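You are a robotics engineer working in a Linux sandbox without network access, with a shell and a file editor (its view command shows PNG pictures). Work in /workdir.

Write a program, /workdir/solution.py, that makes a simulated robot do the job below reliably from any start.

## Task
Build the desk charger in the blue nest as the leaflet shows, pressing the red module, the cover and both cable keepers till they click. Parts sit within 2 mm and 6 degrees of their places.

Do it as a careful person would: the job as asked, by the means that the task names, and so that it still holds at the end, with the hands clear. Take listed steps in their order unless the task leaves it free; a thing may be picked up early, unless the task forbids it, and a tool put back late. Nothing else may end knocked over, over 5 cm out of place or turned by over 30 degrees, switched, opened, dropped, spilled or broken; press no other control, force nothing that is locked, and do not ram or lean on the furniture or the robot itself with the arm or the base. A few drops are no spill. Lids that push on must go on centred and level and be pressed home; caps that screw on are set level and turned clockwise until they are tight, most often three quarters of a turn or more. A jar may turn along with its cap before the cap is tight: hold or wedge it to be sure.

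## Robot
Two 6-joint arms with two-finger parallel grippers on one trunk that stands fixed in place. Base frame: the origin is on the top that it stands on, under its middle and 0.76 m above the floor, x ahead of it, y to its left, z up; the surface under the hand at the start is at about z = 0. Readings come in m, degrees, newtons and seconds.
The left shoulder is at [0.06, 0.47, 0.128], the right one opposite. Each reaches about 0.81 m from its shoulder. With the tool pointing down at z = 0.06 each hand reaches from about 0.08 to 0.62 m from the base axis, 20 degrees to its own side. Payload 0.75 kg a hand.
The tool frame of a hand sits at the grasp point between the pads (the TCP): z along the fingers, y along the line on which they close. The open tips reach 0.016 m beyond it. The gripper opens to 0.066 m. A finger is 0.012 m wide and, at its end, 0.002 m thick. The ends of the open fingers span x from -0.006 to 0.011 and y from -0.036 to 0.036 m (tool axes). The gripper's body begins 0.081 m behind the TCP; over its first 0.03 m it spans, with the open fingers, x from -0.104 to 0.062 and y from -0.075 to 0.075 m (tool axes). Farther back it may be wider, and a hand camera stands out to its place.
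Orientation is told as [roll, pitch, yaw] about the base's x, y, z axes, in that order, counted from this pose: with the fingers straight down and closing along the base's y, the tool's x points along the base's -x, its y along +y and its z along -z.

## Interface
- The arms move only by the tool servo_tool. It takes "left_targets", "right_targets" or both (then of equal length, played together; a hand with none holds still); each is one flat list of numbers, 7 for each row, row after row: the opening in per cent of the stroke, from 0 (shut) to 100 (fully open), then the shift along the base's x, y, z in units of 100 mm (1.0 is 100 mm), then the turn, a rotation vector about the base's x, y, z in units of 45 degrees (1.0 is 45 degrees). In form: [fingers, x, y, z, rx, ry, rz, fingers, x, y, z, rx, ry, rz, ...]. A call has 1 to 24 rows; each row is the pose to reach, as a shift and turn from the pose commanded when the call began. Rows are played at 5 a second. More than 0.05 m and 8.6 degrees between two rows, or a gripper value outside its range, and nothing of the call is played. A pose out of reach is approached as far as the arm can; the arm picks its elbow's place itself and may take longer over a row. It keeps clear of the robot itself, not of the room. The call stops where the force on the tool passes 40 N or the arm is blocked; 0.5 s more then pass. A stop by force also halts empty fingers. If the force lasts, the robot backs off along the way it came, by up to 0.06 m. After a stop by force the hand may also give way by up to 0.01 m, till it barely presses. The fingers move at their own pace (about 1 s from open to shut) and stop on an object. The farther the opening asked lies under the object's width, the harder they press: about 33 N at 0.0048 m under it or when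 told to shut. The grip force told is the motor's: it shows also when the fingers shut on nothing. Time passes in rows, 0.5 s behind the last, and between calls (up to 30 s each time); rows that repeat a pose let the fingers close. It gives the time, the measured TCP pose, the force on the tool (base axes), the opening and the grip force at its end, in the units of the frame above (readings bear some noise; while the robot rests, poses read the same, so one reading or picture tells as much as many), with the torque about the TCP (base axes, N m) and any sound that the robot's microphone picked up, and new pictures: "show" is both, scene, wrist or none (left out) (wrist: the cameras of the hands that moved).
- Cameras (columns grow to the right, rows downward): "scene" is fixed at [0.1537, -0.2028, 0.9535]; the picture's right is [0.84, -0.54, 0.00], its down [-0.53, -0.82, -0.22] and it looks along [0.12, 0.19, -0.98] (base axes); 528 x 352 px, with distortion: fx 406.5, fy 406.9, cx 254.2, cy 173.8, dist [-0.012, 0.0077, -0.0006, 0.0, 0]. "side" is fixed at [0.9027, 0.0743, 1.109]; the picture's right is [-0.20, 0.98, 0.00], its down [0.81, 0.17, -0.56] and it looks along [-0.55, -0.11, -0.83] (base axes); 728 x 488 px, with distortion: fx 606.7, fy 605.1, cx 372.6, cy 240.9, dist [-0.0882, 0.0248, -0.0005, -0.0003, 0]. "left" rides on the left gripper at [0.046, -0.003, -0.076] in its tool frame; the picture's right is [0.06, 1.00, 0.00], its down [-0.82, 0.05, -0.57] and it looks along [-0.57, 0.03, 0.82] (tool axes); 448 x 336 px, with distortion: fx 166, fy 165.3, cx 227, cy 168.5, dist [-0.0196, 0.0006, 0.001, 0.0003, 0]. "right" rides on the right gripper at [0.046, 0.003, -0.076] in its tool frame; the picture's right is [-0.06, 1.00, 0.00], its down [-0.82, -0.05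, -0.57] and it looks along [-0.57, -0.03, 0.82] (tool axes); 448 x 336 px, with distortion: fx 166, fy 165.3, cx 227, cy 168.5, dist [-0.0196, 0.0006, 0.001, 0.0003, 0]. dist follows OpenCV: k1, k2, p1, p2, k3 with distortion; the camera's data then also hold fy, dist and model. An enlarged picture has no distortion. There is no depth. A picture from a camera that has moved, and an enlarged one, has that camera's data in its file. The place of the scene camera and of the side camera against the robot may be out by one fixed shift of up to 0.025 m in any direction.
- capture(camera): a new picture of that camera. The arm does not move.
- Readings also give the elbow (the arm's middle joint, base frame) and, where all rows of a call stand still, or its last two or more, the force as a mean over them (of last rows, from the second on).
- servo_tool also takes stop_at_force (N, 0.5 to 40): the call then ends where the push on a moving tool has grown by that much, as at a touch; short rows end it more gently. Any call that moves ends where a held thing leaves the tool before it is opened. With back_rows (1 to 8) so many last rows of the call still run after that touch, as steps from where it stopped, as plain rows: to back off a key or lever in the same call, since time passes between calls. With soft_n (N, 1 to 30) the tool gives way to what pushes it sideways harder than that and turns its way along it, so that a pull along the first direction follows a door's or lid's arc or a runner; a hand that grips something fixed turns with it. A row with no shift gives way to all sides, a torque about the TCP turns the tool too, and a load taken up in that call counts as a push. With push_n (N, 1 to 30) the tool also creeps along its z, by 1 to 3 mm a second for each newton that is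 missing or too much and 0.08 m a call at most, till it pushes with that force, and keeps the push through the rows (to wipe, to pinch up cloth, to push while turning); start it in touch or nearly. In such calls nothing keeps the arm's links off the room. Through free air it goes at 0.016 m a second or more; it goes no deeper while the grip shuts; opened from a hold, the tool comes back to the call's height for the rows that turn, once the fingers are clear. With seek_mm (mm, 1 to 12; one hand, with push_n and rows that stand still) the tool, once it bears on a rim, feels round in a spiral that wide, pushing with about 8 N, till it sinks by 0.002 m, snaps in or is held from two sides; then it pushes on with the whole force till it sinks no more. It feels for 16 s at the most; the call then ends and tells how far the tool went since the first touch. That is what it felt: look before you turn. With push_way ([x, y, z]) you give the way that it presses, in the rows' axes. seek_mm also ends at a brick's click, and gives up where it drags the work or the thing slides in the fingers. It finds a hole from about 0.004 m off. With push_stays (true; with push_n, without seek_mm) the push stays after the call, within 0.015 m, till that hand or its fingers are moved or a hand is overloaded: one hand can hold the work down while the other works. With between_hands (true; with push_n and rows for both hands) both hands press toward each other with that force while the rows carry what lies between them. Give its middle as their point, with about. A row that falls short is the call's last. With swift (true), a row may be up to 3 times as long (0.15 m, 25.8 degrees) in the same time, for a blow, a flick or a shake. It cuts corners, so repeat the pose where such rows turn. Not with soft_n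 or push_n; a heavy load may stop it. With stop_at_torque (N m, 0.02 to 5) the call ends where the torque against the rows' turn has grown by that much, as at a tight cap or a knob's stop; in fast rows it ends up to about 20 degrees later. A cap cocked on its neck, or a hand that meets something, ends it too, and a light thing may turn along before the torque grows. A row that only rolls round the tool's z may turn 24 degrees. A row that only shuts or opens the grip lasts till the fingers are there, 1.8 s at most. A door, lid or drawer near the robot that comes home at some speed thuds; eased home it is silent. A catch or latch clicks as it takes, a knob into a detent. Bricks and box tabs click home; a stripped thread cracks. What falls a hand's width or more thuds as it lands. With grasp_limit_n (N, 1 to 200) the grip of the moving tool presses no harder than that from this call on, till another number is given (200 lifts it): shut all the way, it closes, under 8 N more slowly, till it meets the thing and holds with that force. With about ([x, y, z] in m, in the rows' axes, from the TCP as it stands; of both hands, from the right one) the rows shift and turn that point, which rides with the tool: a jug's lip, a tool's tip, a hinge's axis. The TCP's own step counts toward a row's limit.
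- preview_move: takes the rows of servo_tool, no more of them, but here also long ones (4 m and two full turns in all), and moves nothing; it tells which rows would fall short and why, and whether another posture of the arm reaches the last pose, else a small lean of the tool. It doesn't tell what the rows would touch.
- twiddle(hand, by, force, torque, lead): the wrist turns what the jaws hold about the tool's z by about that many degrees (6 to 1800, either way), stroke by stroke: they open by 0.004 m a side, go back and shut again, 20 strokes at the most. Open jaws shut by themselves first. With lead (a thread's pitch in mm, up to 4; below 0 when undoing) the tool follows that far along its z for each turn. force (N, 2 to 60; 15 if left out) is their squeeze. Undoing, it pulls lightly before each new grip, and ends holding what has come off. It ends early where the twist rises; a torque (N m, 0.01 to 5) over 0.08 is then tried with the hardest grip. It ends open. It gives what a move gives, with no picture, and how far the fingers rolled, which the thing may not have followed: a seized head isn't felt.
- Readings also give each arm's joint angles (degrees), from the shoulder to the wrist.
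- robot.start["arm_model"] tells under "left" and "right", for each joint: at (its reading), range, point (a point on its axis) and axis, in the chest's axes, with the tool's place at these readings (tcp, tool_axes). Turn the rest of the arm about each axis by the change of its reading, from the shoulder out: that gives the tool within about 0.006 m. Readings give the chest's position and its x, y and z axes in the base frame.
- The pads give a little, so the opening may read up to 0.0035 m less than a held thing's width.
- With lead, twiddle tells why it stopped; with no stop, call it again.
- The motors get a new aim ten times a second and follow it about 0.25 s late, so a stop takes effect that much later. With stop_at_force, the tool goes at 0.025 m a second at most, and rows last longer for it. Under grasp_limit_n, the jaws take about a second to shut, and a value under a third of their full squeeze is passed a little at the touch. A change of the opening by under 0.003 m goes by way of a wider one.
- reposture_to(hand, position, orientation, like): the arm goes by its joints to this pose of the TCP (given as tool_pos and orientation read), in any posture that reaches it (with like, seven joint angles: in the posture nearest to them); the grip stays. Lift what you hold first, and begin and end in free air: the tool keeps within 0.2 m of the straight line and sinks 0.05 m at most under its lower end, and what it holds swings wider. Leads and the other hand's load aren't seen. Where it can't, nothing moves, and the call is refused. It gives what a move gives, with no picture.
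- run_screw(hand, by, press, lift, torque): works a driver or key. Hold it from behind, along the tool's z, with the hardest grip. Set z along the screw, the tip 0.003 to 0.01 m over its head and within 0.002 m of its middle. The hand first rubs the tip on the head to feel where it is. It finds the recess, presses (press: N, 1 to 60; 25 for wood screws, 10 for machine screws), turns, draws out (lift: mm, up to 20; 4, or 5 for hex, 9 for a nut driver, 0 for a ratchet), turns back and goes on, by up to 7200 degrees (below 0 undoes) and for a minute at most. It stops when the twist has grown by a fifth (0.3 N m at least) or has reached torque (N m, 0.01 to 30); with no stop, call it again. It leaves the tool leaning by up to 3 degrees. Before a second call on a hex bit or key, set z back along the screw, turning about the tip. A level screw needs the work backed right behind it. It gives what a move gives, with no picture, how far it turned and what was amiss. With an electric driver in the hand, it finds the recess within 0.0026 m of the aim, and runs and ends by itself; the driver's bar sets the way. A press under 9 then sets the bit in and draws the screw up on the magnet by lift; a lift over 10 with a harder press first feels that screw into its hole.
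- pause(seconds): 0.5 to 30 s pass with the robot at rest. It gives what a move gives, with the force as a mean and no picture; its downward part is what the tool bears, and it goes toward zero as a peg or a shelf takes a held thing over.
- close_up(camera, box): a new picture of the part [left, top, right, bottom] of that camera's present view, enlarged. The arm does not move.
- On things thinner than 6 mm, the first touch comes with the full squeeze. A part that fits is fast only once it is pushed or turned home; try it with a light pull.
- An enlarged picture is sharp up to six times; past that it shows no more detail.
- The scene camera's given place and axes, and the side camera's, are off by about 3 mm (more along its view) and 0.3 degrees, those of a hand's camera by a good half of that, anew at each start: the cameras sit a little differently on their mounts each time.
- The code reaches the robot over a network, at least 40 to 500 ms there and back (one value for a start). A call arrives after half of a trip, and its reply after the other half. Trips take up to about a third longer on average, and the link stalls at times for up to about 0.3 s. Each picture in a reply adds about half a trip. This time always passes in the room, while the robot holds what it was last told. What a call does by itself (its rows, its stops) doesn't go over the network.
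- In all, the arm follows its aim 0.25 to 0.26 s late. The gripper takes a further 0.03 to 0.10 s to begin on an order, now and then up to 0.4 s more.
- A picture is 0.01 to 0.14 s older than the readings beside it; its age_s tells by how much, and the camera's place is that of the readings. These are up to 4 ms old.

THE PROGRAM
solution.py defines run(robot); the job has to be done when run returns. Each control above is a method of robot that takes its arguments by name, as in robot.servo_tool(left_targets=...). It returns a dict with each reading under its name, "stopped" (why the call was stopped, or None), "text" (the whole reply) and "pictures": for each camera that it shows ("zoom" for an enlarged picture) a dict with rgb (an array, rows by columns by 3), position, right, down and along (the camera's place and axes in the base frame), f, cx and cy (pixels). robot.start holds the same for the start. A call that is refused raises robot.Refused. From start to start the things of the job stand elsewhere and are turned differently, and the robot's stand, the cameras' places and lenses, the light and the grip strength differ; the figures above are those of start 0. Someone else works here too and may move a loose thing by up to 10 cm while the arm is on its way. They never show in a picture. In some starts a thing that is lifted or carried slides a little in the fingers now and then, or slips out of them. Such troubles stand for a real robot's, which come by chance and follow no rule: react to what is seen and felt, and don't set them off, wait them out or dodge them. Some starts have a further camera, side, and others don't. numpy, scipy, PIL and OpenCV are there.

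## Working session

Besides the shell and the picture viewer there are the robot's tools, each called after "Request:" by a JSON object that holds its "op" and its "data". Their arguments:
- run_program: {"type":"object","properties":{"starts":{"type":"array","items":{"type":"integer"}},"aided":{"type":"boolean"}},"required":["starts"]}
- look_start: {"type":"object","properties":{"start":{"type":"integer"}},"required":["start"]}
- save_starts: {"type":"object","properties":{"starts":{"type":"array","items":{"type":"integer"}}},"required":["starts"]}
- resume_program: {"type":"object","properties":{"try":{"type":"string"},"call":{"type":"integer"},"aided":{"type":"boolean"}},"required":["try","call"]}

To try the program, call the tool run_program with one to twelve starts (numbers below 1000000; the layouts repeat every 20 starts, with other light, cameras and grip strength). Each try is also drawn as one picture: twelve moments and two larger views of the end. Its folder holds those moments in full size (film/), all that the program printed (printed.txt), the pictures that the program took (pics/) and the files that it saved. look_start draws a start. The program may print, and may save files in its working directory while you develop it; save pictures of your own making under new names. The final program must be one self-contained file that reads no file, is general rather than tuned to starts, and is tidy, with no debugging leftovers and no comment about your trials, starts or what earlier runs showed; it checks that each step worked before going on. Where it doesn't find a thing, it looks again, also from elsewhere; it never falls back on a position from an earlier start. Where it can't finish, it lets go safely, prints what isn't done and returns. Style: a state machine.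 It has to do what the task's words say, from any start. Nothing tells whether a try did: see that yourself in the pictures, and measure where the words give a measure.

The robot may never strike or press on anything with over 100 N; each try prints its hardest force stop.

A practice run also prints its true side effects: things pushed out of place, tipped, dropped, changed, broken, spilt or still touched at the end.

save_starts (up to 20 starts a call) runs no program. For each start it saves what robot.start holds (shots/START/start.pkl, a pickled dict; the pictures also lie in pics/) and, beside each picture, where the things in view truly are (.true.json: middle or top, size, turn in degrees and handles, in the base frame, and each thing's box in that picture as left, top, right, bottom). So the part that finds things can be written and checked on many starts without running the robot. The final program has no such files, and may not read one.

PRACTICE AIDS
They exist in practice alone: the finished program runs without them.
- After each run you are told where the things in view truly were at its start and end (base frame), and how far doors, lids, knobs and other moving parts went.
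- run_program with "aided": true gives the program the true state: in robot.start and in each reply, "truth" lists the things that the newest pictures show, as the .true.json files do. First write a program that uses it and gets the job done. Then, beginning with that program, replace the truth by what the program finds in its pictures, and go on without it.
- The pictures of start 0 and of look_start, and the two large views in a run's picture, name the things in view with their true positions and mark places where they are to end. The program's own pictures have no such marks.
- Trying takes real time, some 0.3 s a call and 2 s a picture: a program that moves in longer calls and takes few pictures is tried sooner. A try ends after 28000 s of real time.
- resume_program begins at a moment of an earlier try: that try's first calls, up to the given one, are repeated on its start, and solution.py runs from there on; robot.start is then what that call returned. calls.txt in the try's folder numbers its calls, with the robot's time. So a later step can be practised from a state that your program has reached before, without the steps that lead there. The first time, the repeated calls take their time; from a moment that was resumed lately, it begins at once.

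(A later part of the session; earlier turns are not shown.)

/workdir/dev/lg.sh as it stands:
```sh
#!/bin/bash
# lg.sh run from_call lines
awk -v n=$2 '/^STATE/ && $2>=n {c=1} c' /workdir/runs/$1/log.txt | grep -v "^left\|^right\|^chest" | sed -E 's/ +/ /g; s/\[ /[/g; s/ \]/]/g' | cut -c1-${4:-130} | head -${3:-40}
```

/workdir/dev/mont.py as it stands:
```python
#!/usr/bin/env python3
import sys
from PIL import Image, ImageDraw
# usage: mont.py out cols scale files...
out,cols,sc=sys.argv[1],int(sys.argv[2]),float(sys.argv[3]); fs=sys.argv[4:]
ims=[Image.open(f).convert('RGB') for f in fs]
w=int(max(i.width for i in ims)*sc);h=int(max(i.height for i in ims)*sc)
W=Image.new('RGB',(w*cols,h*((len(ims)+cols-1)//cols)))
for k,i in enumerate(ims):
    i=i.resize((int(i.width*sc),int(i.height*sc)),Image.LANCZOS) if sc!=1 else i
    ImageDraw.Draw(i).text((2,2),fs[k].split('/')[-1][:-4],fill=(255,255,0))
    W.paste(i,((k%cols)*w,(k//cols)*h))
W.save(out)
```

Request:
{"op": "run_program", "data": {"starts": [1,2,5,6], "aided": true}}

```text
start 1: the program ran to its end; ended at 998 s after 565 calls; force stops 0; side effects: none; picture: runs/022_start1/film.png
truly, at the start (base frame, m): assembly nest middle [0.226, -0.028, 0.011], turned -85.0 degrees; lower housing middle [0.457, 0.09, 0.02], turned -90.0 degrees; main board middle [0.455, -0.15, 0.022], turned -90.0 degrees; mains inlet middle [0.515, 0.114, 0.011], turned -129.0 degrees; blue port block middle [0.507, -0.143, 0.011], turned 176.0 degrees; orange port block middle [0.206, -0.152, 0.011], turned -100.0 degrees; cooling block middle [0.275, -0.185, 0.005], turned -129.0 degrees; light guide middle [0.19, 0.098, 0.016], turned -177.0 degrees; control module middle [0.261, 0.133,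 0.003], turned 7.0 degrees; top cover middle [0.457, -0.038, 0.018], turned -90.0 degrees; cable keeper middle [0.327, 0.021, 0.02], turned 179.0 degrees; cable keeper middle [0.369, -0.129, 0.02], turned -87.0 degrees; closing jig middle [0.33, 0.22, 0.021], turned -90.0 degrees; screwed charger board middle [0.475, 0.22, 0.02], turned -80.0 degrees; kit tray middle [0.395, -0.022, 0.006], turned -90.0 degrees; fitted charger board middle [0.291, 0.334, 0.01], turned -50.0 degrees
truly, at the end (base frame, m): assembly nest middle [0.226, -0.028, 0.011], turned -85.0 degrees; lower housing middle [0.226, -0.028, 0.026], turned 94.0 degrees; main board middle [0.227, -0.028, 0.033], turned 94.0 degrees; mains inlet middle [0.515, 0.114, 0.011], turned -129.0 degrees; blue port block middle [0.507, -0.143, 0.011], turned 176.0 degrees; orange port block middle [0.206, -0.152, 0.011], turned -100.0 degrees; cooling block middle [0.227, -0.029, 0.033], turned 94.0 degrees; light guide middle [0.221, -0.001, 0.036], turned -160.0 degrees; control module middle [0.261, 0.133, 0.003], turned 7.0 degrees; top cover middle [0.457, -0.038, 0.018], turned -90.0 degrees; cable keeper middle [0.327, 0.021, 0.02], turned 179.0 degrees; cable keeper middle [0.369, -0.129, 0.02], turned -87.0 degrees; usb test plug middle [0.203, 0.525, 0.004], turned -90.0 degrees; fitted charger board middle [0.267, 0.436, 0.01], turned -105.0 degrees; charger middle [0.278, 0.433, 0.01], turned -105.0 degrees; electric screwdriver middle [0.268, -0.47, 0.02], turned -33.0 degrees
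truly, parts that move: feeder side door turns from 0 (shut) to 110 (open) degrees: 0 at the start, 0 to 0 on the way, 0 at the end; tester power button slides from 0 (shut) to 3 (open) mm: -0 at the start, -0 to -0 on the way, -0 at the end
light guide: it is not in the fingers as it should be
cooling block: the fingers did not close on it as planned
red module: there is no way to take hold of it
red module: there is no way to take hold of it
red module: there is no way to take hold of it
red module: there is no way to take hold of it
red module: there is no way to take hold of it
red module: there is no way to take hold of it
red module: there is no way to take hold of it
red module: there is no way to take hold of it
red module: there is no way to take hold of it
red module: there is no way to take hold of it
red module: there is no way to take hold of it
Not fitted: red module, mains inlet, orange port block, blue port block, top cover, first cable keeper, second cable keeper
END done 4 calls 565 t=998 real=1692 cpu=143

start 2: the program ran to its end; ended at 1538 s after 872 calls; force stops 0; side effects: none; picture: runs/022_start2/film.png
truly, at the start (base frame, m): assembly nest middle [0.19, -0.014, 0.011], turned -95.0 degrees; lower housing middle [0.42, 0.107, 0.022], turned -104.0 degrees; main board middle [0.426, -0.16, 0.023], turned -38.0 degrees; mains inlet middle [0.247, 0.112, 0.011], turned -165.0 degrees; blue port block middle [0.316, 0.051, 0.023], turned -9.0 degrees; orange port block middle [0.334, -0.099, 0.023], turned -91.0 degrees; cooling block middle [0.297, -0.211, 0.005], turned -98.0 degrees; light guide middle [0.209, 0.125, 0.016], turned -65.0 degrees; control module middle [0.325, 0.098, 0.018], turned -90.0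 degrees; top cover middle [0.457, -0.038, 0.018], turned -90.0 degrees; cable keeper middle [0.494, 0.103, 0.02], turned 88.0 degrees; cable keeper middle [0.395, -0.014, 0.02], turned 84.0 degrees; kit tray middle [0.395, -0.022, 0.006], turned -90.0 degrees; closing jig middle [0.33, 0.22, 0.021], turned -90.0 degrees; torn foam tray middle [0.446, -0.294, 0.01], turned -105.0 degrees; screwed charger board middle [0.475, 0.22, 0.02], turned -80.0 degrees
truly, at the end (base frame, m): assembly nest middle [0.19, -0.014, 0.011], turned -95.0 degrees; lower housing middle [0.19, -0.014, 0.026], turned 85.0 degrees; main board middle [0.19, -0.014, 0.033], turned 85.0 degrees; mains inlet middle [0.186, -0.062, 0.033], turned 85.0 degrees; blue port block middle [0.181, 0.036, 0.033], turned 85.0 degrees; orange port block middle [0.207, 0.034, 0.033], turned 85.0 degrees; cooling block middle [0.19, -0.015, 0.033], turned -95.0 degrees; light guide middle [0.188, 0.013, 0.036], turned -112.0 degrees; control module middle [0.191, -0.001, 0.035], turned -93.0 degrees; top cover middle [0.467, -0.031, 0.021], turned -90.0 degrees; cable keeper middle [0.494, 0.103, 0.02], turned 88.0 degrees; cable keeper middle [0.395, -0.014, 0.02], turned 84.0 degrees; usb test plug middle [0.203, 0.525, 0.004], turned -90.0 degrees; electric screwdriver middle [0.268, -0.47, 0.02], turned -33.0 degrees; fitted charger board middle [0.267, 0.436, 0.01], turned -105.0 degrees; charger middle [0.278, 0.433, 0.01], turned -105.0 degrees
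truly, parts that move: feeder side door turns from 0 (shut) to 110 (open) degrees: 0 at the start, 0 to 0 on the way, 0 at the end
top cover: its place is not where it was
top cover: its place is not where it was
top cover: its place is not where it was
top cover: its place is not where it was
top cover: its place is not where it was
top cover: its place is not where it was
top cover: its place is not where it was
top cover: its place is not where it was
top cover: its place is not where it was
top cover: its place is not where it was
top cover: its place is not where it was
Not fitted: top cover, first cable keeper, second cable keeper
END done 8 calls 872 t=1538 real=2785 cpu=172

start 5: the program ran to its end; ended at 1072 s after 547 calls; force stops 0; side effects: none; picture: runs/022_start5/film.png
truly, at the start (base frame, m): assembly nest middle [0.188, -0.107, 0.011], turned -112.0 degrees; lower housing middle [0.446, -0.02, 0.022], turned -16.0 degrees; main board middle [0.455, -0.25, 0.022], turned -90.0 degrees; mains inlet middle [0.414, 0.086, 0.011], turned -151.0 degrees; blue port block middle [0.262, -0.266, 0.011], turned 136.0 degrees; orange port block middle [0.521, -0.161, 0.011], turned 145.0 degrees; cooling block middle [0.385, -0.157, 0.017], turned -18.0 degrees; light guide middle [0.22, 0.042, 0.016], turned -46.0 degrees; control module middle [0.27, -0.08, 0.003], turned -12.0 degrees; top cover middle [0.457, -0.138, 0.018], turned -90.0 degrees; cable keeper middle [0.534, 0.102, 0.008], turned 161.0 degrees; cable keeper middle [0.266, -0.375, 0.008], turned 106.0 degrees; closing jig middle [0.33, 0.12, 0.021], turned -90.0 degrees; feeder side door middle [0.445, -0.559, 0.271], turned to 0.0 degrees (shut 0.0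, open 110.0); screwed charger board middle [0.475, 0.12, 0.02], turned -80.0 degrees; torn foam tray middle [0.446, -0.394, 0.01], turned -105.0 degrees
truly, at the end (base frame, m): assembly nest middle [0.188, -0.106, 0.011], turned -112.0 degrees; lower housing middle [0.187, -0.106, 0.026], turned -112.0 degrees; main board middle [0.188, -0.105, 0.033], turned -112.0 degrees; mains inlet middle [0.414, 0.086, 0.011], turned -151.0 degrees; blue port block middle [0.262, -0.266, 0.011], turned 136.0 degrees; orange port block middle [0.521, -0.161, 0.011], turned 145.0 degrees; cooling block middle [0.188, -0.104, 0.033], turned -112.0 degrees; light guide middle [0.181, -0.132, 0.036], turned 78.0 degrees; control module middle [0.27, -0.08, 0.003], turned -12.0 degrees; top cover middle [0.457, -0.138, 0.018], turned -90.0 degrees; cable keeper middle [0.534, 0.102, 0.008], turned 161.0 degrees; cable keeper middle [0.266, -0.375, 0.008], turned 106.0 degrees; usb test plug middle [0.203, 0.425, 0.004], turned -90.0 degrees; tester power button middle [0.244, 0.475, 0.027], slid to -0.0 (shut 0.0, open 0.003); test button middle [0.244, 0.522, 0.027], slid to -0.0 (shut 0.0, open 0.003); fitted charger board middle [0.267, 0.336, 0.01], turned -105.0 degrees
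truly, parts that move: feeder side door turns from 0 (shut) to 110 (open) degrees: 0 at the start, 0 to 0 on the way, 0 at the end; tester power button slides from 0 (shut) to 3 (open) mm: -0 at the start, -0 to -0 on the way, -0 at the end; test button slides from 0 (shut) to 3 (open) mm: -0 at the start, -0 to -0 on the way, -0 at the end
light guide: it is not in the fingers as it should be
red module: there is no way to take hold of it
red module: there is no way to take hold of it
red module: there is no way to take hold of it
red module: there is no way to take hold of it
red module: there is no way to take hold of it
red module: there is no way to take hold of it
red module: there is no way to take hold of it
red module: there is no way to take hold of it
red module: there is no way to take hold of it
red module: there is no way to take hold of it
red module: there is no way to take hold of it
Not fitted: red module, mains inlet, orange port block, blue port block, top cover, first cable keeper, second cable keeper
END done 4 calls 547 t=1072 real=1801 cpu=148

start 6: the program ran to its end; ended at 1438 s after 781 calls; force stops 0; side effects: none; picture: runs/022_start6/film.png
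truly, at the start (base frame, m): assembly nest middle [0.188, 0.125, 0.011], turned 29.0 degrees; lower housing middle [0.442, 0.213, 0.022], turned 48.0 degrees; main board middle [0.427, -0.034, 0.023], turned -3.0 degrees; mains inlet middle [0.332, 0.147, 0.023], turned 129.0 degrees; blue port block middle [0.296, 0.016, 0.023], turned -15.0 degrees; orange port block middle [0.52, 0.098, 0.011], turned 177.0 degrees; cooling block middle [0.265, -0.06, 0.005], turned -172.0 degrees; light guide middle [0.528, 0.187, 0.016], turned -79.0 degrees; control module middle [0.27, 0.237, 0.003], turned 180.0 degrees; top cover middle [0.457, 0.062, 0.018], turned -90.0 degrees; cable keeper middle [0.52, -0.006, 0.008], turned -153.0 degrees; cable keeper middle [0.397, 0.068, 0.02], turned 58.0 degrees; kit tray middle [0.395, 0.078, 0.006], turned -90.0 degrees; torn foam tray middle [0.446, -0.194, 0.01], turned -105.0 degrees; closing jig middle [0.33, 0.32, 0.021], turned -90.0 degrees; screwed charger board middle [0.475, 0.32, 0.02], turned -80.0 degrees
truly, at the end (base frame, m): assembly nest middle [0.188, 0.125, 0.011], turned 29.0 degrees; lower housing middle [0.188, 0.125, 0.026], turned 29.0 degrees; main board middle [0.188, 0.125, 0.033], turned 29.0 degrees; mains inlet middle [0.145, 0.101, 0.033], turned 29.0 degrees; blue port block middle [0.224, 0.16, 0.033], turned 29.0 degrees; orange port block middle [0.236, 0.138, 0.033], turned 29.0 degrees; cooling block middle [0.187, 0.124, 0.033], turned -151.0 degrees; light guide middle [0.209, 0.141, 0.036], turned 133.0 degrees; control module middle [0.199, 0.131, 0.035], turned -151.0 degrees; top cover middle [0.188, 0.125, 0.042], turned 29.0 degrees; cable keeper middle [0.181, 0.121,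 0.057], turned 29.0 degrees; cable keeper middle [0.397, 0.068, 0.02], turned 58.0 degrees; kit tray middle [0.395, 0.078, 0.006], turned -90.0 degrees; closing jig middle [0.33, 0.32, 0.021], turned -90.0 degrees; fitted charger board middle [0.291, 0.434, 0.01], turned -50.0 degrees; charger middle [0.301, 0.442, 0.01], turned -50.0 degrees
truly, parts that move: feeder side door turns from 0 (shut) to 110 (open) degrees: 0 at the start, 0 to 0 on the way, 0 at the end; direction switch slides from 0 (shut) to 12 (open) mm: 0 at the start, 0 to 0 on the way, 0 at the end; air valve turns from 0 (shut) to 90 (open) degrees: 90 at the start, 90 to 90 on the way, 90 at the end
light guide: it is not in the fingers as it should be
cooling block: there is no way to take hold of it
red module: there is no way to take hold of it
top cover: its place is not where it was
top cover: it does not go in
END done 9 calls 781 t=1438 real=3008 cpu=173
```

```bash
cd /workdir && cat src/h_plan.py && grep -n "^STATE\|^>>" runs/022_start6/log.txt | awk '{$1="";print}' | cut -c1-70 | paste - - - | column -t -s$'\t' | cut -c1-200
```

```text
# ---------------------------------------------------------------- room to move

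TIP = np.array([2.9, 0.0, 16.0])


def rim(x, y, z, spacing):
    """Points round a level rectangle."""
    xs, ys = (np.linspace(a, b, int(abs(b - a) / spacing) + 2) for a, b in (x, y))
    return [(u, v, z) for u in xs for v in ys if u in x or v in y]


@functools.lru_cache(maxsize=None)
def finger_points(opening):
    """Points on both fingers' ends, in the tool frame."""
    points = []
    for back in (0, 2.5, 5, 8, 12, 17, 23, 30):
        x, y = (-2.2 - 0.367 * back, 7.9 + 0.192 * back), (0.1 * back, 1.7 + 0.442 * back)
        points += rim(x, y, 16 - back, 4 + 0.25 * back)
    points = np.array(points) + (0, opening / 2, 0)
    return np.vstack([points, points * (1, -1, 1)]).astype(np.float32)


@functools.lru_cache(maxsize=None)
def body_points(opening):
    """Points on the fingers' roots, the gripper, its camera and the wrist."""
    half = opening / 2
    points = rim((-18, 16), (-half - 20, half + 20), -24, 14) + rim((-26, 22), (-half - 26, half + 26), -42, 14)
    points += rim((-34, 33), (-half - 28, half + 28), -62, 16) + rim((-22, 27), (-75, 75), -76, 16)
    points += rim((32, 62), (-24, 24), -68, 14) + rim((32, 64), (-24, 24), -92, 14)
    points += rim((-104, -30), (-25, 25), -91, 16) + rim((-116, 40), (-25, 25), -112, 24) + rim((-116, 40), (-35, 35), -148, 24)
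    return np.array(points + rim((-40, 40), (-40, 40), -220, 40), np.float32)


class Room:
    """How high things stand over each square millimetre of the table."""

    CORNER, SHAPE = np.array([-150, -600]), (850, 1200)
    CLUTTER, LEVELS = 45.0, (0, TRAY_TOP, NEST_FLOOR + 7, NEST_FLOOR + 20, NEST_FLOOR + 36)

    def __init__(self, tray, things, clutter):
        self.heights = np.zeros(self.SHAPE, np.float32)
        self.fill(apply(tray.pose, tray.kind.model.hull), TRAY_TOP)
        for thing in things:
            self.draw(thing)
        self.clutter = clutter
        self.far, self.side = apply(tray.pose, tray.kind.model.hull)[:, 0].max(), tray.middle[1]
        self.grown = {}

    @classmethod
    def cells(cls, points):
        return np.clip((points[..., :2] - cls.CORNER).astype(np.int32), 0, np.array(cls.SHAPE, np.int32) - 1)

    def fill(self, points, height):
        cv2.fillConvexPoly(self.heights, cv2.convexHull(self.cells(points)[:, ::-1].copy()), height)

    def draw(self, thing):
        points = apply(thing.pose, np.vstack([thing.kind.model.skin, thing.kind.model.point]))
        cells = self.cells(points)
        low, high = cells.min(0), cells.max(0) + 1
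        patch = np.zeros(high - low + 8, np.float32)
        np.maximum.at(patch, tuple((cells - low + 4).T), points[:, 2].astype(np.float32))
        gaps = np.ones((1 + 2 * round(thing.kind.spacing * 1.4),) * 2)
        area = self.heights[low[0]:high[0], low[1]:high[1]]
        np.maximum(area, cv2.morphologyEx(patch, cv2.MORPH_CLOSE, gaps)[4:-4, 4:-4], out=area)

    def height(self, points, margin=0):
        """The greatest height within the margin of each point."""
        if margin not in self.grown:
            self.grown[margin] = cv2.dilate(self.heights, cv2.getStructuringElement(cv2.MORPH_ELLIPSE, (2 * margin + 1,) * 2))
        cells = self.cells(points)
        return self.grown[margin][cells[..., 0], cells[..., 1]]

    def floors(self, place, reach):
        """The levels on which a thing near the place may lie."""
        around = place[:2] + np.vstack([circle(0, 0, reach, 8), circle(0, 0, reach / 2, 6)])
        return sorted({min(self.LEVELS, key=lambda level: abs(level - height)) for height in self.height(around)})

    def bears(self, model, T):
        """Whether a thing could be at rest in this pose: neither sunk into what is there nor hovering over it."""
        points = apply(T, model.skin[::3])
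        over = points[:, 2] - self.height(points)
        lowest = points[:, 2] < points[:, 2].min() + 7
        return np.mean(over < -5) < 0.12 and np.mean(over[lowest] < 11) > 0.3 and over.min() < 6

    def fence(self, points):
        """How far points are from the pole, from the leaflet behind the tray and from the feeder to its right."""
        x, y, z = np.moveaxis(points, -1, 0)
        return np.minimum.reduce([np.hypot(x, y) - 58, self.far + 54 + 0.48 * z - x, np.maximum(y - self.side + 415, 340 - x)])

    def clearance(self, world, margin):
        """For each row of points, how far its lowest is over what stands there."""
        return np.minimum(world[..., 2] - self.height(world, margin), self.fence(world) + 5).min(-1)

    def crowding(self, world):
        """For each row of points, how far they reach into the space that unknown things may take."""
        cells = self.cells(world)
        return (self.clutter[cells[..., 0], cells[..., 1]] * np.clip(1 - world[..., 2] / self.CLUTTER, 0, 1)).sum(-1)

    def cost(self, tools, openings):
        """The cost of having the gripper at each of these poses, with each of the openings in turn."""
        body = placed(tools, body_points(max(openings)))
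        gap_to_body = self.clearance(body, 5)
        cost = np.where(gap_to_body > 4, np.clip(1 - gap_to_body / 15, 0, 1) + self.crowding(body), np.inf)
        for opening in openings:
            fit_so_far = np.flatnonzero(np.isfinite(cost))
            fingers = placed(tools[fit_so_far], finger_points(opening))
            tight, roomy = self.clearance(fingers, 1), self.clearance(fingers, 3)
            extra = 0.3 * np.clip(1 - tight / 3, 0, 1) + 0.4 * (roomy < 0) + 0.1 * self.crowding(fingers)
            cost[fit_so_far] += np.where(tight > 0.2, extra / len(openings), np.inf)
        return cost


def placed(poses, points):
    """The points as they lie for each pose."""
    poses = poses.astype(np.float32)
    return points @ np.swapaxes(poses[:, :3, :3], 1, 2) + poses[:, None, :3, 3]


def route(arm, goal, room, load=()):
    """Joint readings that lead to the goal's, well over all that is in the way; load holds points on what is carried."""
    opening = round(max(arm.width, arm.opening))
    points = np.vstack([finger_points(opening)[::3], body_points(opening), np.reshape(load, (-1, 3))]).astype(np.float32)
    between = [arm.folded(70)] if (abs(arm.joints[0]) > 110) != (abs(goal[0]) > 110) else []
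    options = []
    for rises in sorted(itertools.product((0, 2, 4, 7, 10, 14, 20), repeat=2), key=sum):
        first, last = (q - (0, rise, 0, 0, 0, 0) for q, rise in zip((arm.joints, goal), rises))
        corners = [first, *between, last]
        fine = np.vstack([np.linspace(a, b, int(np.abs(b - a).max() / 1.5) + 2) for a, b in zip(corners, corners[1:])])
        world = placed(arm.true_pose(fine), points)
        fence = room.fence(world).min(1)
        spare = min((world[..., 2] - room.height(world, 10)).min() - 16, fence.min() - min(fence[0] - 2, fence[-1] - 2, 10))
        options.append((spare, [first] * 3 * bool(rises[0]) + between + [last] * 3 * bool(rises[1]) + [goal]))
        if spare >= 0:
            break
    return max(options, key=lambda option: option[0])[1]


# ---------------------------------------------------------------- choosing grasps

class Grasps:
    """The ways to hold one kind of thing: the tool's poses in its frame, the widths and the costs."""

    def __init__(self, kind):
        pad = np.array([(x, 0, z) for x in np.linspace(-1.7, 7.4, 10) for z in np.linspace(7.5, 15.5, 9)])
        at_tip = pad[:, 2] > 13
        poses, widths, areas, offsets = [], [], [], []
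        for axis, (width, patches) in kind.faces.items():
            closing, others = np.eye(3)[axis], np.delete(np.arange(3), axis)
            for side, swing in itertools.product(SIDES, range(0, 360, 15)):
                approach = rot(closing * swing) @ np.eye(3)[others[1]]
                R = np.c_[np.cross(side * closing, approach), side * closing, approach]
                for anchor, along, across in itertools.product(kind.anchors, np.arange(-6, 6.1, 1.5), (-3, 0, 3)):
                    T = pose(R, anchor + R @ ((across, 0, along) - TIP))
                    u, v = apply(T, pad)[:, others].T
                    on = np.any([(u > u0) & (u < u1) & (v > v0) & (v < v1) for u0, u1, v0, v1 in patches], axis=0)
                    if on[at_tip].sum() >= 5:
                        poses.append(T), widths.append(width), offsets.append(abs(across) + 6 - along)
                        areas.append(on.sum() + on[at_tip].sum())
        area = np.array(areas) / max(areas)
        keep = area > 0.3
        self.poses, self.widths = np.array(poses)[keep], np.array(widths)[keep]
        self.costs = (2.5 * (1 - area) ** 2 + 0.05 * np.array(offsets))[keep]
        self.kind = kind

    def opening(self, width, spare):
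        return round(min(width + spare, Arm.STROKE))

    def costs_at(self, arm, T, room, spare, lean_cost):
        """For each grasp, the cost of using it on the thing at T, and the tool's pose for that."""
        costs, tools = np.full(len(self.poses), np.inf), np.zeros_like(self.poses)
        for twin in self.kind.twins:
            options = T @ twin @ self.poses
            lean = np.degrees(np.arccos(np.clip(-options[:, 2, 2], -1, 1)))
            cost = np.where(lean < 62, lean_cost * (lean / 45) ** 2, np.inf)
            upright = np.flatnonzero(np.isfinite(cost))
            cost[upright] += np.maximum(arm.strain(options[upright]), arm.strain(shift(0, 0, 25) @ options[upright]))
            for width in np.unique(self.widths):
                open_to = np.flatnonzero((cost < costs) & (self.widths == width))
                if len(open_to):
                    cost[open_to] += room.cost(options[open_to], (round(width), self.opening(width, spare)))
            better = cost < costs
            costs[better], tools[better] = cost[better], options[better]
        return costs, tools


@functools.lru_cache(maxsize=None)
def grasps_of(kind):
    return Grasps(kind)


PICK_SPARE, SEAT_SPARE = 9, 5
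Plan = collections.namedtuple('Plan', 'cost arm grip width goal final')


def free_spots(room, kind, near):
    """Places on the bare table where a part may be put down on the way."""
    grid = np.stack(np.mgrid[150:330:10, -260:261:10], -1).reshape(-1, 2)
    taken = ((room.heights > 1) | (room.clutter > 0)).astype(np.uint8)
    cells = room.cells(grid)
    space = cv2.distanceTransform(1 - taken, cv2.DIST_L2, 5)[cells[:, 0], cells[:, 1]] - kind.model.size / 2
    spots = []
    for wish in near:
        merit = np.minimum(space, 55) - 0.15 * np.linalg.norm(grid - wish[:2], axis=1) - 200 * (space < 8)
        if all(np.linalg.norm(grid[merit.argmax()] - spot) > 40 for spot in spots):
            spots.append(grid[merit.argmax()])
    return spots


def plan_transfer(arms, kind, start, seats, room, penalties):
    """The cheapest next move of a part towards one of its seats, or None.

    penalties(arm, tools) adds what earlier attempts have taught about taking it from the start.
    """
    grasps = grasps_of(kind)
    picks, onward = {}, {}
    for arm in arms:
        costs, tools = grasps.costs_at(arm, start, room, PICK_SPARE, 0.5)
        picks[arm] = costs + grasps.costs + penalties(arm, tools), tools
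        onward[arm] = [(*grasps.costs_at(arm, seat, room, SEAT_SPARE, 3.5), True) for seat in seats]

    def cheapest():
        options = []
        for arm, (pick, tools) in picks.items():
            for costs, goals, final in onward[arm]:
                k = (pick + costs).argmin()
                options.append(Plan(pick[k] + costs[k], arm, inv(start) @ tools[k], grasps.widths[k],
                                    goals[k] @ inv(tools[k]) @ start, final))
        return min(options, key=lambda plan: plan.cost)

    if cheapest().cost > 2.5:
        wishes = [start[:3, 3], seats[0][:3, 3], np.array([240, 0])]
        stops = [kind.resting(R, spot, 0) for spot in free_spots(room, kind, wishes) for R in lying_ways(kind, 30, kind.stands)]
        tables = {arm: [grasps.costs_at(arm, T, room, PICK_SPARE, 0.5) for T in stops] for arm in arms}
        handling = {arm: np.array([costs for costs, _ in tables[arm]]) for arm in arms}
        rest = {arm: np.min([costs for costs, _, _ in onward[arm]], axis=0) for arm in arms}
        for _ in range(3):
            from_stop = 1.5 + np.min([(handling[arm] + grasps.costs + rest[arm]).min(1) for arm in arms], axis=0)
            rest = {arm: np.minimum(rest[arm], (handling[arm] + from_stop[:, None]).min(0)) for arm in arms}
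        for arm in arms:
            onward[arm] += [(costs + later, goals, False) for (costs, goals), later in zip(tables[arm], from_stop)]
    plan = cheapest()
    return plan if np.isfinite(plan.cost) else None


def vantage(arm, point, distance, room, earlier=(), opening=Arm.STROKE):
    """A tool pose whose camera sees the point from that far, if possible from another side than the earlier rays."""
    heading = np.degrees(np.arctan2(*(point - arm.shoulder)[1::-1]))
    R = np.array([rot(Z * heading) @ rot(Y * -lean) @ rot(Z * roll) @ rot(Y * tip) @ DOWN
                  for lean in (0, 12, 24, 36, 48) for roll in range(-160, 161, 20) for tip in (-12, 0, 12)])
    sight = unit(np.array([-0.3, 0.0, 1.0]))
    tools = pose(R, point - R @ (arm.mount[:3, 3] + distance * sight))
    rays = R @ sight
    slant = np.degrees(np.arccos(-rays[:, 2]))
    cost = arm.strain(tools) + ((slant - (26 if distance < 200 else 10)) / 20) ** 2 + np.abs(arm.aim(tools) - arm.joints)[:, 3:].max(1) / 250
    for ray in earlier:
        cost += 3 * np.clip(1 - np.degrees(np.arccos(np.clip(rays @ ray, -1, 1))) / 42, 0, 1)
    lines = point - rays[:, None] * np.arange(22.0, 80, 4)[:, None]
    cost += 2 * (room.clearance(lines, 4) < 4)
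    hand = placed(tools, np.vstack([finger_points(round(opening))[::3], body_points(round(opening))]))
    cost += np.where(room.clearance(hand, 8) > 12, room.crowding(hand), np.inf)
    return tools[cost.argmin()] if np.isfinite(cost.min()) else Nonebash: column: command not found
```

```bash
cd /workdir && grep "^STATE\|^>>" runs/022_start6/log.txt | sed 's/STATE //; s/real=/r/' | cut -c1-60 | paste - - - | cut -c1-200; sed -n 1,60p runs/022_start6/log.txt | sed -E 's/ +/ /g' | cut -c1-140
```

```text
6 lower housing survey t=14 r15	29 lower housing find t=43 r123	33 lower housing choose t=76 r169
33 lower housing pick t=76 r169	42 lower housing carry t=94 r204	43 lower housing align t=98 r212
46 lower housing insert t=101 r221	55 lower housing check t=116 r254	59 lower housing accept t=123 r268
59 main board find t=123 r268	63 main board choose t=130 r282	79 main board pick t=164 r341
91 main board carry t=182 r392	92 main board align t=186 r398	95 main board insert t=188 r409
107 main board check t=210 r460	111 main board accept t=218 r476	111 light guide find t=218 r476
118 light guide choose t=236 r503	118 light guide pick t=236 r504	127 light guide carry t=250 r528
128 light guide align t=255 r537	>> light guide: it is not in the fingers as it should be	129 light guide recover t=255 r540
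130 light guide carry t=258 r546	131 light guide put_down t=262 r554	137 light guide review t=273 r574
152 light guide inspect t=289 r611	154 light guide find t=292 r617	158 light guide choose t=301 r633
158 light guide pick t=301 r636	170 light guide carry t=325 r666	171 light guide put_down t=330 r674
177 light guide find t=340 r692	181 light guide choose t=346 r699	183 light guide pick t=356 r709
195 light guide carry t=376 r726	197 light guide align t=384 r734	200 light guide insert t=388 r739
209 light guide check t=403 r758	213 light guide accept t=410 r765	213 cooling block find t=410 r765
217 cooling block choose t=419 r775	>> cooling block: there is no way to take hold of it	217 cooling block recover t=419 r780
218 cooling block review t=427 r785	232 cooling block inspect t=440 r800	234 cooling block find t=444 r804
243 cooling block choose t=468 r826	243 cooling block pick t=468 r830	254 cooling block carry t=489 r849
256 cooling block put_down t=495 r862	262 cooling block find t=505 r875	271 cooling block choose t=524 r915
271 cooling block pick t=524 r918	280 cooling block carry t=541 r950	282 cooling block put_down t=548 r965
288 cooling block find t=558 r983	297 cooling block choose t=577 r1017	299 cooling block pick t=590 r1039
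309 cooling block carry t=610 r1075	311 cooling block align t=616 r1087	314 cooling block insert t=620 r1100
323 cooling block check t=635 r1140	327 cooling block accept t=643 r1155	327 red module find t=643 r1155
331 red module choose t=651 r1172	>> red module: there is no way to take hold of it	331 red module recover t=651 r1172
332 red module review t=656 r1179	346 red module inspect t=668 r1201	348 red module find t=671 r1205
352 red module choose t=678 r1213	352 red module pick t=678 r1214	362 red module carry t=700 r1233
364 red module align t=707 r1241	367 red module insert t=710 r1247	373 red module check t=721 r1262
377 red module accept t=729 r1270	377 mains inlet find t=729 r1270	381 mains inlet choose t=735 r1278
381 mains inlet pick t=735 r1278	392 mains inlet carry t=752 r1295	393 mains inlet align t=757 r1302
396 mains inlet insert t=760 r1307	405 mains inlet check t=777 r1334	409 mains inlet accept t=783 r1341
409 orange port block find t=783 r1341	413 orange port block choose t=792 r1352	413 orange port block pick t=792 r1352
423 orange port block carry t=809 r1375	425 orange port block align t=816 r1393	428 orange port block insert t=819 r1403
436 orange port block check t=835 r1454	440 orange port block accept t=841 r1467	440 blue port block find t=841 r1467
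444 blue port block choose t=848 r1481	444 blue port block pick t=848 r1481	452 blue port block carry t=862 r1512
453 blue port block align t=866 r1521	456 blue port block insert t=869 r1531	465 blue port block check t=886 r1584
469 blue port block accept t=892 r1599	469 top cover inspect t=892 r1599	471 top cover find t=895 r1606
476 top cover choose t=906 r1625	476 top cover pick t=906 r1625	488 top cover carry t=924 r1665
490 top cover align t=934 r1693	>> top cover: its place is not where it was	491 top cover recover t=934 r1695
492 top cover carry t=937 r1703	494 top cover put_down t=946 r1724	500 top cover review t=956 r1750
515 top cover inspect t=972 r1789	520 top cover find t=984 r1813	524 top cover choose t=993 r1827
524 top cover pick t=993 r1827	536 top cover carry t=1014 r1861	538 top cover align t=1023 r1881
541 top cover insert t=1026 r1891	>> top cover: it does not go in	620 top cover recover t=1158 r2217
621 top cover carry t=1161 r2227	623 top cover put_down t=1170 r2248	629 top cover review t=1179 r2270
644 top cover inspect t=1195 r2305	651 top cover find t=1214 r2337	656 top cover choose t=1224 r2355
656 top cover pick t=1224 r2355	669 top cover carry t=1242 r2389	671 top cover align t=1248 r2404
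674 top cover insert t=1251 r2415	750 top cover check t=1379 r2891	754 top cover accept t=1385 r2903
754 first cable keeper find t=1385 r2903	759 first cable keeper choose t=1397 r2923	759 first cable keeper pick t=1397 r2923
769 first cable keeper carry t=1414 r2954	771 first cable keeper align t=1422 r2970	774 first cable keeper insert t=1425 r2979
781 first cable keeper check t=1438 r3008	>> END done 9 calls 781 t=1438 r3008 cpu=173	
 mv 3 l free to [-112.7 367.6 200.1] miss [ 0.51 -2.4 0.1 ] F [ 2.5 1.2 -0.5] w 66.1
 mv 6 r free to [-112. -370.4 199.9] miss [ 1.21 -0.4 -0.1 ] F [ 3.3 -2.5 -3.3] w 66.0
STATE 6 lower housing survey t=14 real=15
 mv 18 l free to [200.3 118. 176.3] miss [-2.71 2.7 0.2 ] F [-2.6 5.2 -4.1] w 66.1
 nest [193.06 125.34 10.5 ] moved [-4.41 3.23 0. -0. -0. -0.02]
 track 0020 FM OK sup [0.69] inn [ 0.63 0.14 -0.22 -0.34 0.09 0.15] z 0.9
 track 0020 FP OK sup [0.81] inn [-0.2 -0.33 -0.42 -0.01 -0.11 0.53] z 1.7
 mv 21 l free to [190.72 145.48 100.53] miss [ 0.95 -0.99 0.55] F [-0.5 -1.1 0.7] w 66.1
 track 0022 NEST OK sup [0.74] inn [-1.15 -1.85 1.15 -0.73 -0.53 -0.39] z 2.5
 mv 23 l free to [207.85 113.18 97.45] miss [-0.29 0.79 -1.95] F [-0.7 -1. -1.2] w 66.1
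 track 0024 NEST OK sup [0.71] inn [-0.13 0.35 0.36 0.3 0.56 0.05] z 1.6
 mv 26 l free to [164.5 121.59 99.64] miss [-0.22 -1.97 0.24] F [-0.2 -2.2 0.5] w 66.1
 track 0027 NEST OK sup [0.89] inn [ 0.16 -0.95 0.16 -0.13 -0.58 0.09] z 2.2
 mv 28 l free to [371.22 115.79 185.25] miss [ 2.25 0.93 -1.06] F [ 3.1 -2.1 1.4] w 66.1
 track 0029 TRAY OK sup [0.83] inn [-1.59 0.72 0.93 -0.02 -0.1 0.01] z 1.6
 enter BOARD [425. -34. 23.] yaw -3 tilt 0
 enter HOUSING [440. 214. 22.] yaw 48 tilt 1
 enter COVER [454. 63. 21.] yaw -90 tilt 1
 enter MODULE [267. 238. 3.] yaw -15 tilt 86
 enter KEEPER [518. -5. 8.] yaw 28 tilt 1
 enter COOLER [263. -60. 4.] yaw 144 tilt 92
 enter ORANGE_PORT [518. 99. 11.] yaw 176 tilt 1
 enter INLET [330. 148. 22.] yaw -51 tilt 2
 enter GUIDE [526. 188. 16.] yaw 8 tilt 1
 enter BLUE_PORT [294. 16. 22.] yaw -15 tilt 2
 enter KEEPER [395. 68. 20.] yaw 57 tilt 1
STATE 29 lower housing find t=43 real=123
 mv 30 l free to [420.12 197.78 119.92] miss [ 1.05 -0.58 2.19] F [-1.5 2.2 -1.2] w 66.1
 mv 32 l free to [394.82 258.82 99.25] miss [-0.92 0. 1.36] F [ 2.4 -1.6 2.5] w 66.1
 adopt 0033 HOUSING [438.51 211.72 21.22] yaw 47.7 tilt 0.2
 misfit [262.44 -49.13 -4.49 0.1 0.23 18.08]
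STATE 33 lower housing choose t=76 real=169
 plan 0.23 left w 58 final lean 0/0 tip [0. 0. 8.5] goal [186.48 125.31 15.97]
STATE 33 lower housing pick t=76 real=169
 mv 35 l free to [433.83 210.26 66.55] miss [-3.23 0.08 -1.43] F [-5.2 3. -0.5] w 66.1
 track 0036 HOUSING OK sup [0.74 0.74] inn [ 1.52 2.12 0.56 0.47 -0.09 0.25] z 2.7
 mv 37 l free to [437.74 210.48 50.6 ] miss [ 0.54 0.36 -1.65] F [ 3.3 -3. -0.6] w 66.1
 mv 38 l free to [436.81 210.97 35.77] miss [-0.37 0.83 -0.48] F [-1.2 3.2 -1.8] w 66.1
 mv 40 l cont to [437.36 210.61 47.12] miss [ 0.12 -0.39 -0.76] F [ 3. -1.6 -1. ] w 57.0
 mv 41 l free to [436.82 210.32 66.34] miss [-0.54 -0.29 -2.77] F [ 2.7 -2.2 -1.9] w 57.0
 track 0042 HOUSING OK sup [0.68 0.68] inn [-0.56 -0.51 0.18 -0.14 -0.42 -0.06] z 1.7
STATE 42 lower housing carry t=94 real=204
 mv 43 l free to [183.04 124.79 72.22] miss [-1.02 1.07 1.7 ] F [ 2. -6.1 0.4] w 57.0
STATE 43 lower housing align t=98 real=212
 track 0044 HOUSING OK sup [0.67 0.67] inn [-0.09 -0.01 0.05 0.36 0.18 0.03] z 0.8
 track 0044 NEST OK sup [0.98 0.98] inn [-0.06 -0.16 -0.41 0.08 0.25 0.02] z 1.2
 mv 45 l free to [183.54 124.36 47.27] miss [-0.56 0.53 -1.21] F [-1.2 2.3 -1.4] w 57.0
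 track 0046 HOUSING OK sup [0.7 0.7] inn [-0.04 -0.02 0.05 0.06 -0.01 -0.03] z 0.4
 track 0046 NEST OK sup [0.87 0.88] inn [ 0.51 0.19 0.7 -0.25 0.38 -0.13] z 3.6
STATE 46 lower housing insert t=101 real=221
 mv 47 l cont to [183.71 121.75 46.77] miss [-0.84 -2.14 -0.26] F [ 0.9 -2.6 -0.4] w 57.0
 mv 48 l free to [183.61 123.96 47.47] miss [-0.94 0.07 0.44] F [-0.7 0.6 -1.4] w 57.0
 mv 49 l cont to [183.6 123.36 41.71] miss [-0.96 -0.53 0.68] F [-1.3 0.7 -2. ] w 57.0
 misfit [-1.1 0.01 1.78 0.02 0.02 -0.1 ]
 mv 50 l cont to [183.59 123.17 40.42] miss [-0.96 -0.73 1.48] F [-3. 3.1 0.7] w 57.0
 bear 3 [183.49 123.07 40.32] F [-1.2 3.4 8.7]
 track 0052 HOUSING OK sup [0.67 0.68] inn [ 0.04 0.03 0.02 0.19 -0.11 0.03] z 0.2
 track 0052 NEST OK sup [0.82 0.83] inn [-0.5 -0.31 0.31 -0.28 0.28 -0.11] z 3.5
 misfit [ 0.38 -0.45 0.34 0.03 -0.12 -0.04]
 mv 54 l cont to [184.79 123.32 52.48] miss [ 0.46 -0.03 0.33] F [0.4 0.1 0.2] w 63.1
```

```bash
cd /workdir && dev/lg.sh 022_start6 488 8 150; echo ...; dev/lg.sh 022_start6 536 50 150; echo ...; dev/lg.sh 022_start6 754 50 150
```

```text
STATE 488 top cover carry t=924 real=1665
 mv 490 l free to [187. 124.11 83.48] miss [2.49 1.37 -0.64] F [-1.1 0.9 -1.6] w 57.5
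STATE 490 top cover align t=934 real=1693
 track 0491 COVER OK sup [0.84 0.84] inn [-0.06 -0.09 0.13 -0.08 0.03 0.01] z 0.9
>> top cover: its place is not where it was
STATE 491 top cover recover t=934 real=1695
 mv 492 l cont to [187.4 123.53 115.42] miss [-0.63 -0.83 1.78] F [-1.9 0.9 -0.8] w 57.5
STATE 492 top cover carry t=937 real=1703
...
STATE 536 top cover carry t=1014 real=1861
 mv 538 l free to [186.16 122.53 83.97] miss [1.34 -0.36 0.99] F [-0.6 -0.5 -1.2] w 57.0
STATE 538 top cover align t=1023 real=1881
 track 0539 COVER OK sup [0.84 0.84] inn [-0.17 -0.01 0.11 0.01 0.04 -0.06] z 1.2
 track 0539 NEST OK sup [0.44 0.44] inn [0.58 0.3 -0.51 -0.05 0.16 -0.03] z 1.7
 mv 540 l free to [185.34 123.66 60.81] miss [0.29 0.66 -0.12] F [0.7 -1.3 0.3] w 57.0
 track 0541 COVER OK sup [0.81 0.81] inn [-0.08 0.08 0.11 0.07 0.09 -0.09] z 0.9
 track 0541 NEST OK sup [0.95 0.92] inn [0.31 -0.02 -0.05 0.05 0.1 -0.1] z 1.0
STATE 541 top cover insert t=1026 real=1891
 mv 542 l cont to [185.71 122.85 60.69] miss [0.63 -0.09 1.29] F [2. -4.2 1.3] w 57.0
 mv 543 l free to [185.61 122.85 60.69] miss [0.53 -0.09 1.29] F [1.8 -4.4 0.2] w 57.0
 mv 544 l cont to [185.8 122.55 60.48] miss [0.72 -0.41 7.08] F [-0.9 3.7 9.5] w 57.0
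 misfit [0.43 -0.81 6.18 -0.55 0.03 -0.]
 mv 545 l cont to [185.41 123.45 61.09] miss [0.41 0.37 1.69] F [-1.8 3.9 -1.5] w 57.0
 mv 546 l free to [185.51 122.85 60.88] miss [0.51 -0.23 1.49] F [1.5 -6.8 3.1] w 57.0
 mv 547 l cont to [185.6 122.65 60.57] miss [0.59 -0.44 7.18] F [-2.4 8.2 10.4] w 57.0
 misfit [0.3 -0.67 6.28 -0.75 0.03 -0.1]
 mv 548 l cont to [185.32 121.95 60.69] miss [0.31 -1.13 1.29] F [1. -2.1 -0.7] w 57.0
 mv 549 l free to [185.11 122.75 60.69] miss [0.11 -0.33 1.3] F [0.9 -1.3 0.6] w 57.0
 mv 550 l cont to [185.5 122.35 60.37] miss [0.5 -0.74 6.98] F [1.5 -1.5 8.2] w 57.0
 misfit [0.07 -0.88 6.08 -0.75 0.03 0.]
 track 0551 COVER OK sup [0.78 0.78] inn [0.03 -0.14 -0.1 -0.08 0.14 -0.01] z 0.8
 track 0551 NEST OK sup [0.77 0.8] inn [-0.06 -0.16 0.03 0.04 0.42 -0.05] z 1.5
 misfit [1.19 -1.17 6.2 -0.85 0.34 0.02]
 mv 552 l cont to [185.56 121.71 60.89] miss [0.61 -1.4 1.43] F [3.1 -6.5 1.] w 57.0
 mv 553 l free to [184.67 122.71 61.09] miss [-0.29 -0.4 1.63] F [1.1 -0.8 0.2] w 57.0
 mv 554 l cont to [185.05 122.21 60.68] miss [0.09 -0.92 7.21] F [-1.2 2.1 11.8] w 57.0
 misfit [-0.4 -0.83 6.31 -0.75 0.16 0.]
 mv 555 l cont to [185.27 122.01 60.7] miss [0.32 -1.1 1.24] F [2.2 -2.3 1.7] w 57.0
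 mv 556 l free to [184.96 122.11 60.69] miss [0.01 -1. 1.23] F [2.3 -5.7 2.3] w 57.0
 mv 557 l cont to [185.16 122.11 60.38] miss [0.2 -1.02 6.92] F [0.3 -1.6 12.3] w 57.0
 misfit [-0.34 -0.95 6.02 -0.65 0.06 0.]
 mv 558 l cont to [185.26 122.11 60.69] miss [0.3 -1. 1.23] F [1.7 -1.2 0.3] w 57.0
 mv 559 l free to [185.16 122.51 60.6] miss [0.21 -0.6 1.13] F [0. -0.2 0.4] w 57.0
 mv 560 l cont to [185.25 122.31 60.38] miss [0.29 -0.82 6.92] F [0.8 1.2 10.7] w 57.0
 misfit [-0.15 -0.82 6.02 -0.65 0.06 0.]
 track 0561 COVER OK sup [0.76 0.75] inn [-0.04 0.03 0.11 0.1 0.05 0.06] z 0.4
 track 0561 NEST OK sup [0.85 0.86] inn [-0.28 -0.02 0.09 -0.08 0.36 -0.07] z 1.7
 misfit [1.12 -1.03 6.25 -0.68 0.24 0.09]
 mv 562 l cont to [185.43 121.9 60.6] miss [0.53 -1.37 1.23] F [3.2 -7.9 2.7] w 57.0
 mv 563 l free to [184.83 122.8 60.71] miss [-0.06 -0.47 1.34] F [0.3 -0.5 0.6] w 57.0
 mv 564 l cont to [185.12 122.6 60.49] miss [0.22 -0.68 7.12] F [1.1 -1.5 12.5] w 57.0
 misfit [-0.14 -0.5 6.23 -0.59 0.04 0.08]
 mv 565 l cont to [185.12 122.6 60.7] miss [0.22 -0.66 1.33] F [2.8 -3.3 2.9] w 57.0
 mv 566 l free to [184.54 122.19 60.71] miss [-0.36 -1.07 1.34] F [0.4 -1.6 1.8] w 57.0
 mv 567 l cont to [185.22 122.5 60.19] miss [0.32 -0.78 6.82] F [-0.8 0.6 14.4] w 57.0
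 misfit [-0.11 -0.66 5.92 -0.68 0.04 -0.02]
 mv 568 l cont to [185.33 122.3 60.4] miss [0.43 -0.97 1.03] F [2.7 -4.8 5.6] w 57.0
 mv 569 l free to [185.23 122.5 60.5] miss [0.33 -0.77 1.13] F [2.7 -5.4 3.9] w 57.0
 mv 570 l cont to [185.22 122.3 60.19] miss [0.32 -0.98 6.82] F [0.4 2.5 10.5] w 57.0
...
STATE 754 top cover accept t=1385 real=2903
STATE 754 first cable keeper find t=1385 real=2903
 mv 755 l free to [492.15 1.44 52.14] miss [0.53 2.76 -4.95] F [-1.4 -0.2 1.1] w 65.6
 mv 758 l free to [494.44 7.57 56.37] miss [-2.28 -1.01 -5.75] F [8.5 -9.9 2.] w 65.6
 adopt 0759 KEEPER [518.77 -4.77 8.83] yaw 27.5 tilt 0.3
 misfit [234.65 -275.49 -49.7 0.03 -0.35 -1.83]
STATE 759 first cable keeper choose t=1397 real=2923
 plan 2.02 left w 14 final lean 30/30 tip [-0. -0.75 8.2] goal [179.66 120.78 49.25]
STATE 759 first cable keeper pick t=1397 real=2923
 mv 760 l free to [513.83 5.02 45.49] miss [-0.68 1.01 -7.1] F [12. -10.1 -0.8] w 23.4
 track 0761 KEEPER OK sup [0.81 0.81] inn [0.35 0.2 -0.31 0.18 -0.7 0.22] z 0.8
 mv 762 l free to [512.05 5.18 32.47] miss [-2.55 1.13 -4.11] F [2.4 -1.9 -1.] w 23.4
 mv 763 l free to [514.26 2.75 36.65] miss [-0.34 -1.3 0.07] F [2.1 -1.6 0.7] w 23.4
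 mv 764 l free to [513.07 4.87 17.86] miss [-1.61 0.77 -2.72] F [-3.1 2.9 0.3] w 23.4
 mv 765 l free to [514.66 3.24 20.15] miss [-0.02 -0.85 -0.43] F [7.3 -6.3 0.9] w 23.4
 mv 767 l cont to [514.04 5.79 27.28] miss [-0.34 1.22 -4.08] F [-2. 1.6 -1.1] w 13.0
 mv 768 l free to [513.36 6.61 47.8] miss [-0.68 0.83 -1.48] F [-10.8 9.8 -1.1] w 13.0
 track 0769 KEEPER OK sup [0.76 0.76] inn [-0.57 1.05 -0.68 0.06 -0.46 0.57] z 2.8
STATE 769 first cable keeper carry t=1414 real=2954
 mv 771 l free to [183.94 112.97 99.6] miss [-0. 0.2 1.41] F [-0.7 2. -1.4] w 13.0
STATE 771 first cable keeper align t=1422 real=2970
 track 0772 KEEPER OK sup [0.79 0.8] inn [-0.72 0.44 -0.33 1.92 2.59 0.32] z 1.2
 track 0772 NEST OK sup [0.88 0.88] inn [0.02 0.16 -0.22 0.09 0.02 -0.06] z 0.6
 track 0772 COVER OK sup [0.88] inn [0.41 -0.21 -0.32 -0.19 0.27 0.12] z 2.1
 mv 773 l free to [183.36 112.55 73.] miss [-0.74 -0.21 -3.19] F [4. -5.3 -0.7] w 13.0
 track 0774 KEEPER OK sup [0.76 0.76] inn [-0.29 -0.2 0.46 -0.26 1.23 0.03] z 0.8
 track 0774 NEST OK sup [0.85 0.86] inn [-0.12 -0.05 -0.77 0.09 0.81 0.18] z 3.1
 track 0774 COVER OK sup [0.81] inn [0.38 -0. 0.26 0.78 -0.62 0.13] z 3.3
STATE 774 first cable keeper insert t=1425 real=2979
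 mv 775 l cont to [183.98 111.21 75.47] miss [-0.16 -1.47 0.82] F [1.7 -2.5 0.1] w 13.0
 mv 776 l free to [182.78 111.63 72.66] miss [-1.37 -1.06 -1.99] F [3.8 -7.8 -0.8] w 13.0
 SOUND 777 {'heard': 'snap'}
 mv 777 l cont to [183.67 112.64 69.67] miss [-0.48 -0.03 1.02] F [-2.4 5.7 -1.4] w 13.0
 misfit [0.45 -0.17 0.45 0.15 -0.08 -0.]
 mv 778 l cont to [184.07 112.54 69.48] miss [-0.08 -0.14 1.27] F [-0.7 3.9 0.4] w 13.0
 mv 780 l cont to [184.89 110.99 81.56] miss [0.81 -1.64 0.18] F [2. -7.3 0.3] w 19.0
 mv 781 l free to [184.89 110.15 97.83] miss [0.01 -0.85 0.28] F [2.5 -7.8 0.6] w 19.0
STATE 781 first cable keeper check t=1438 real=3008
>> END done 9 calls 781 t=1438 real=3008 cpu=173
```

```bash
cd /workdir/runs/022_start6/v && ls | grep -E "^04[89]|^05[345]" | grep o.png | tr '\n' ' '; cd /workdir; python dev/mont.py /tmp/m.png 2 1 runs/022_start6/v/0491o.png runs/022_start6/v/0539o.png runs/022_start6/v/0541o.png runs/022_start6/v/0754o.png
```

```text
0488o.png 0491o.png 0495o.png 0536o.png 0539o.png 0541o.png 0551o.png 
```

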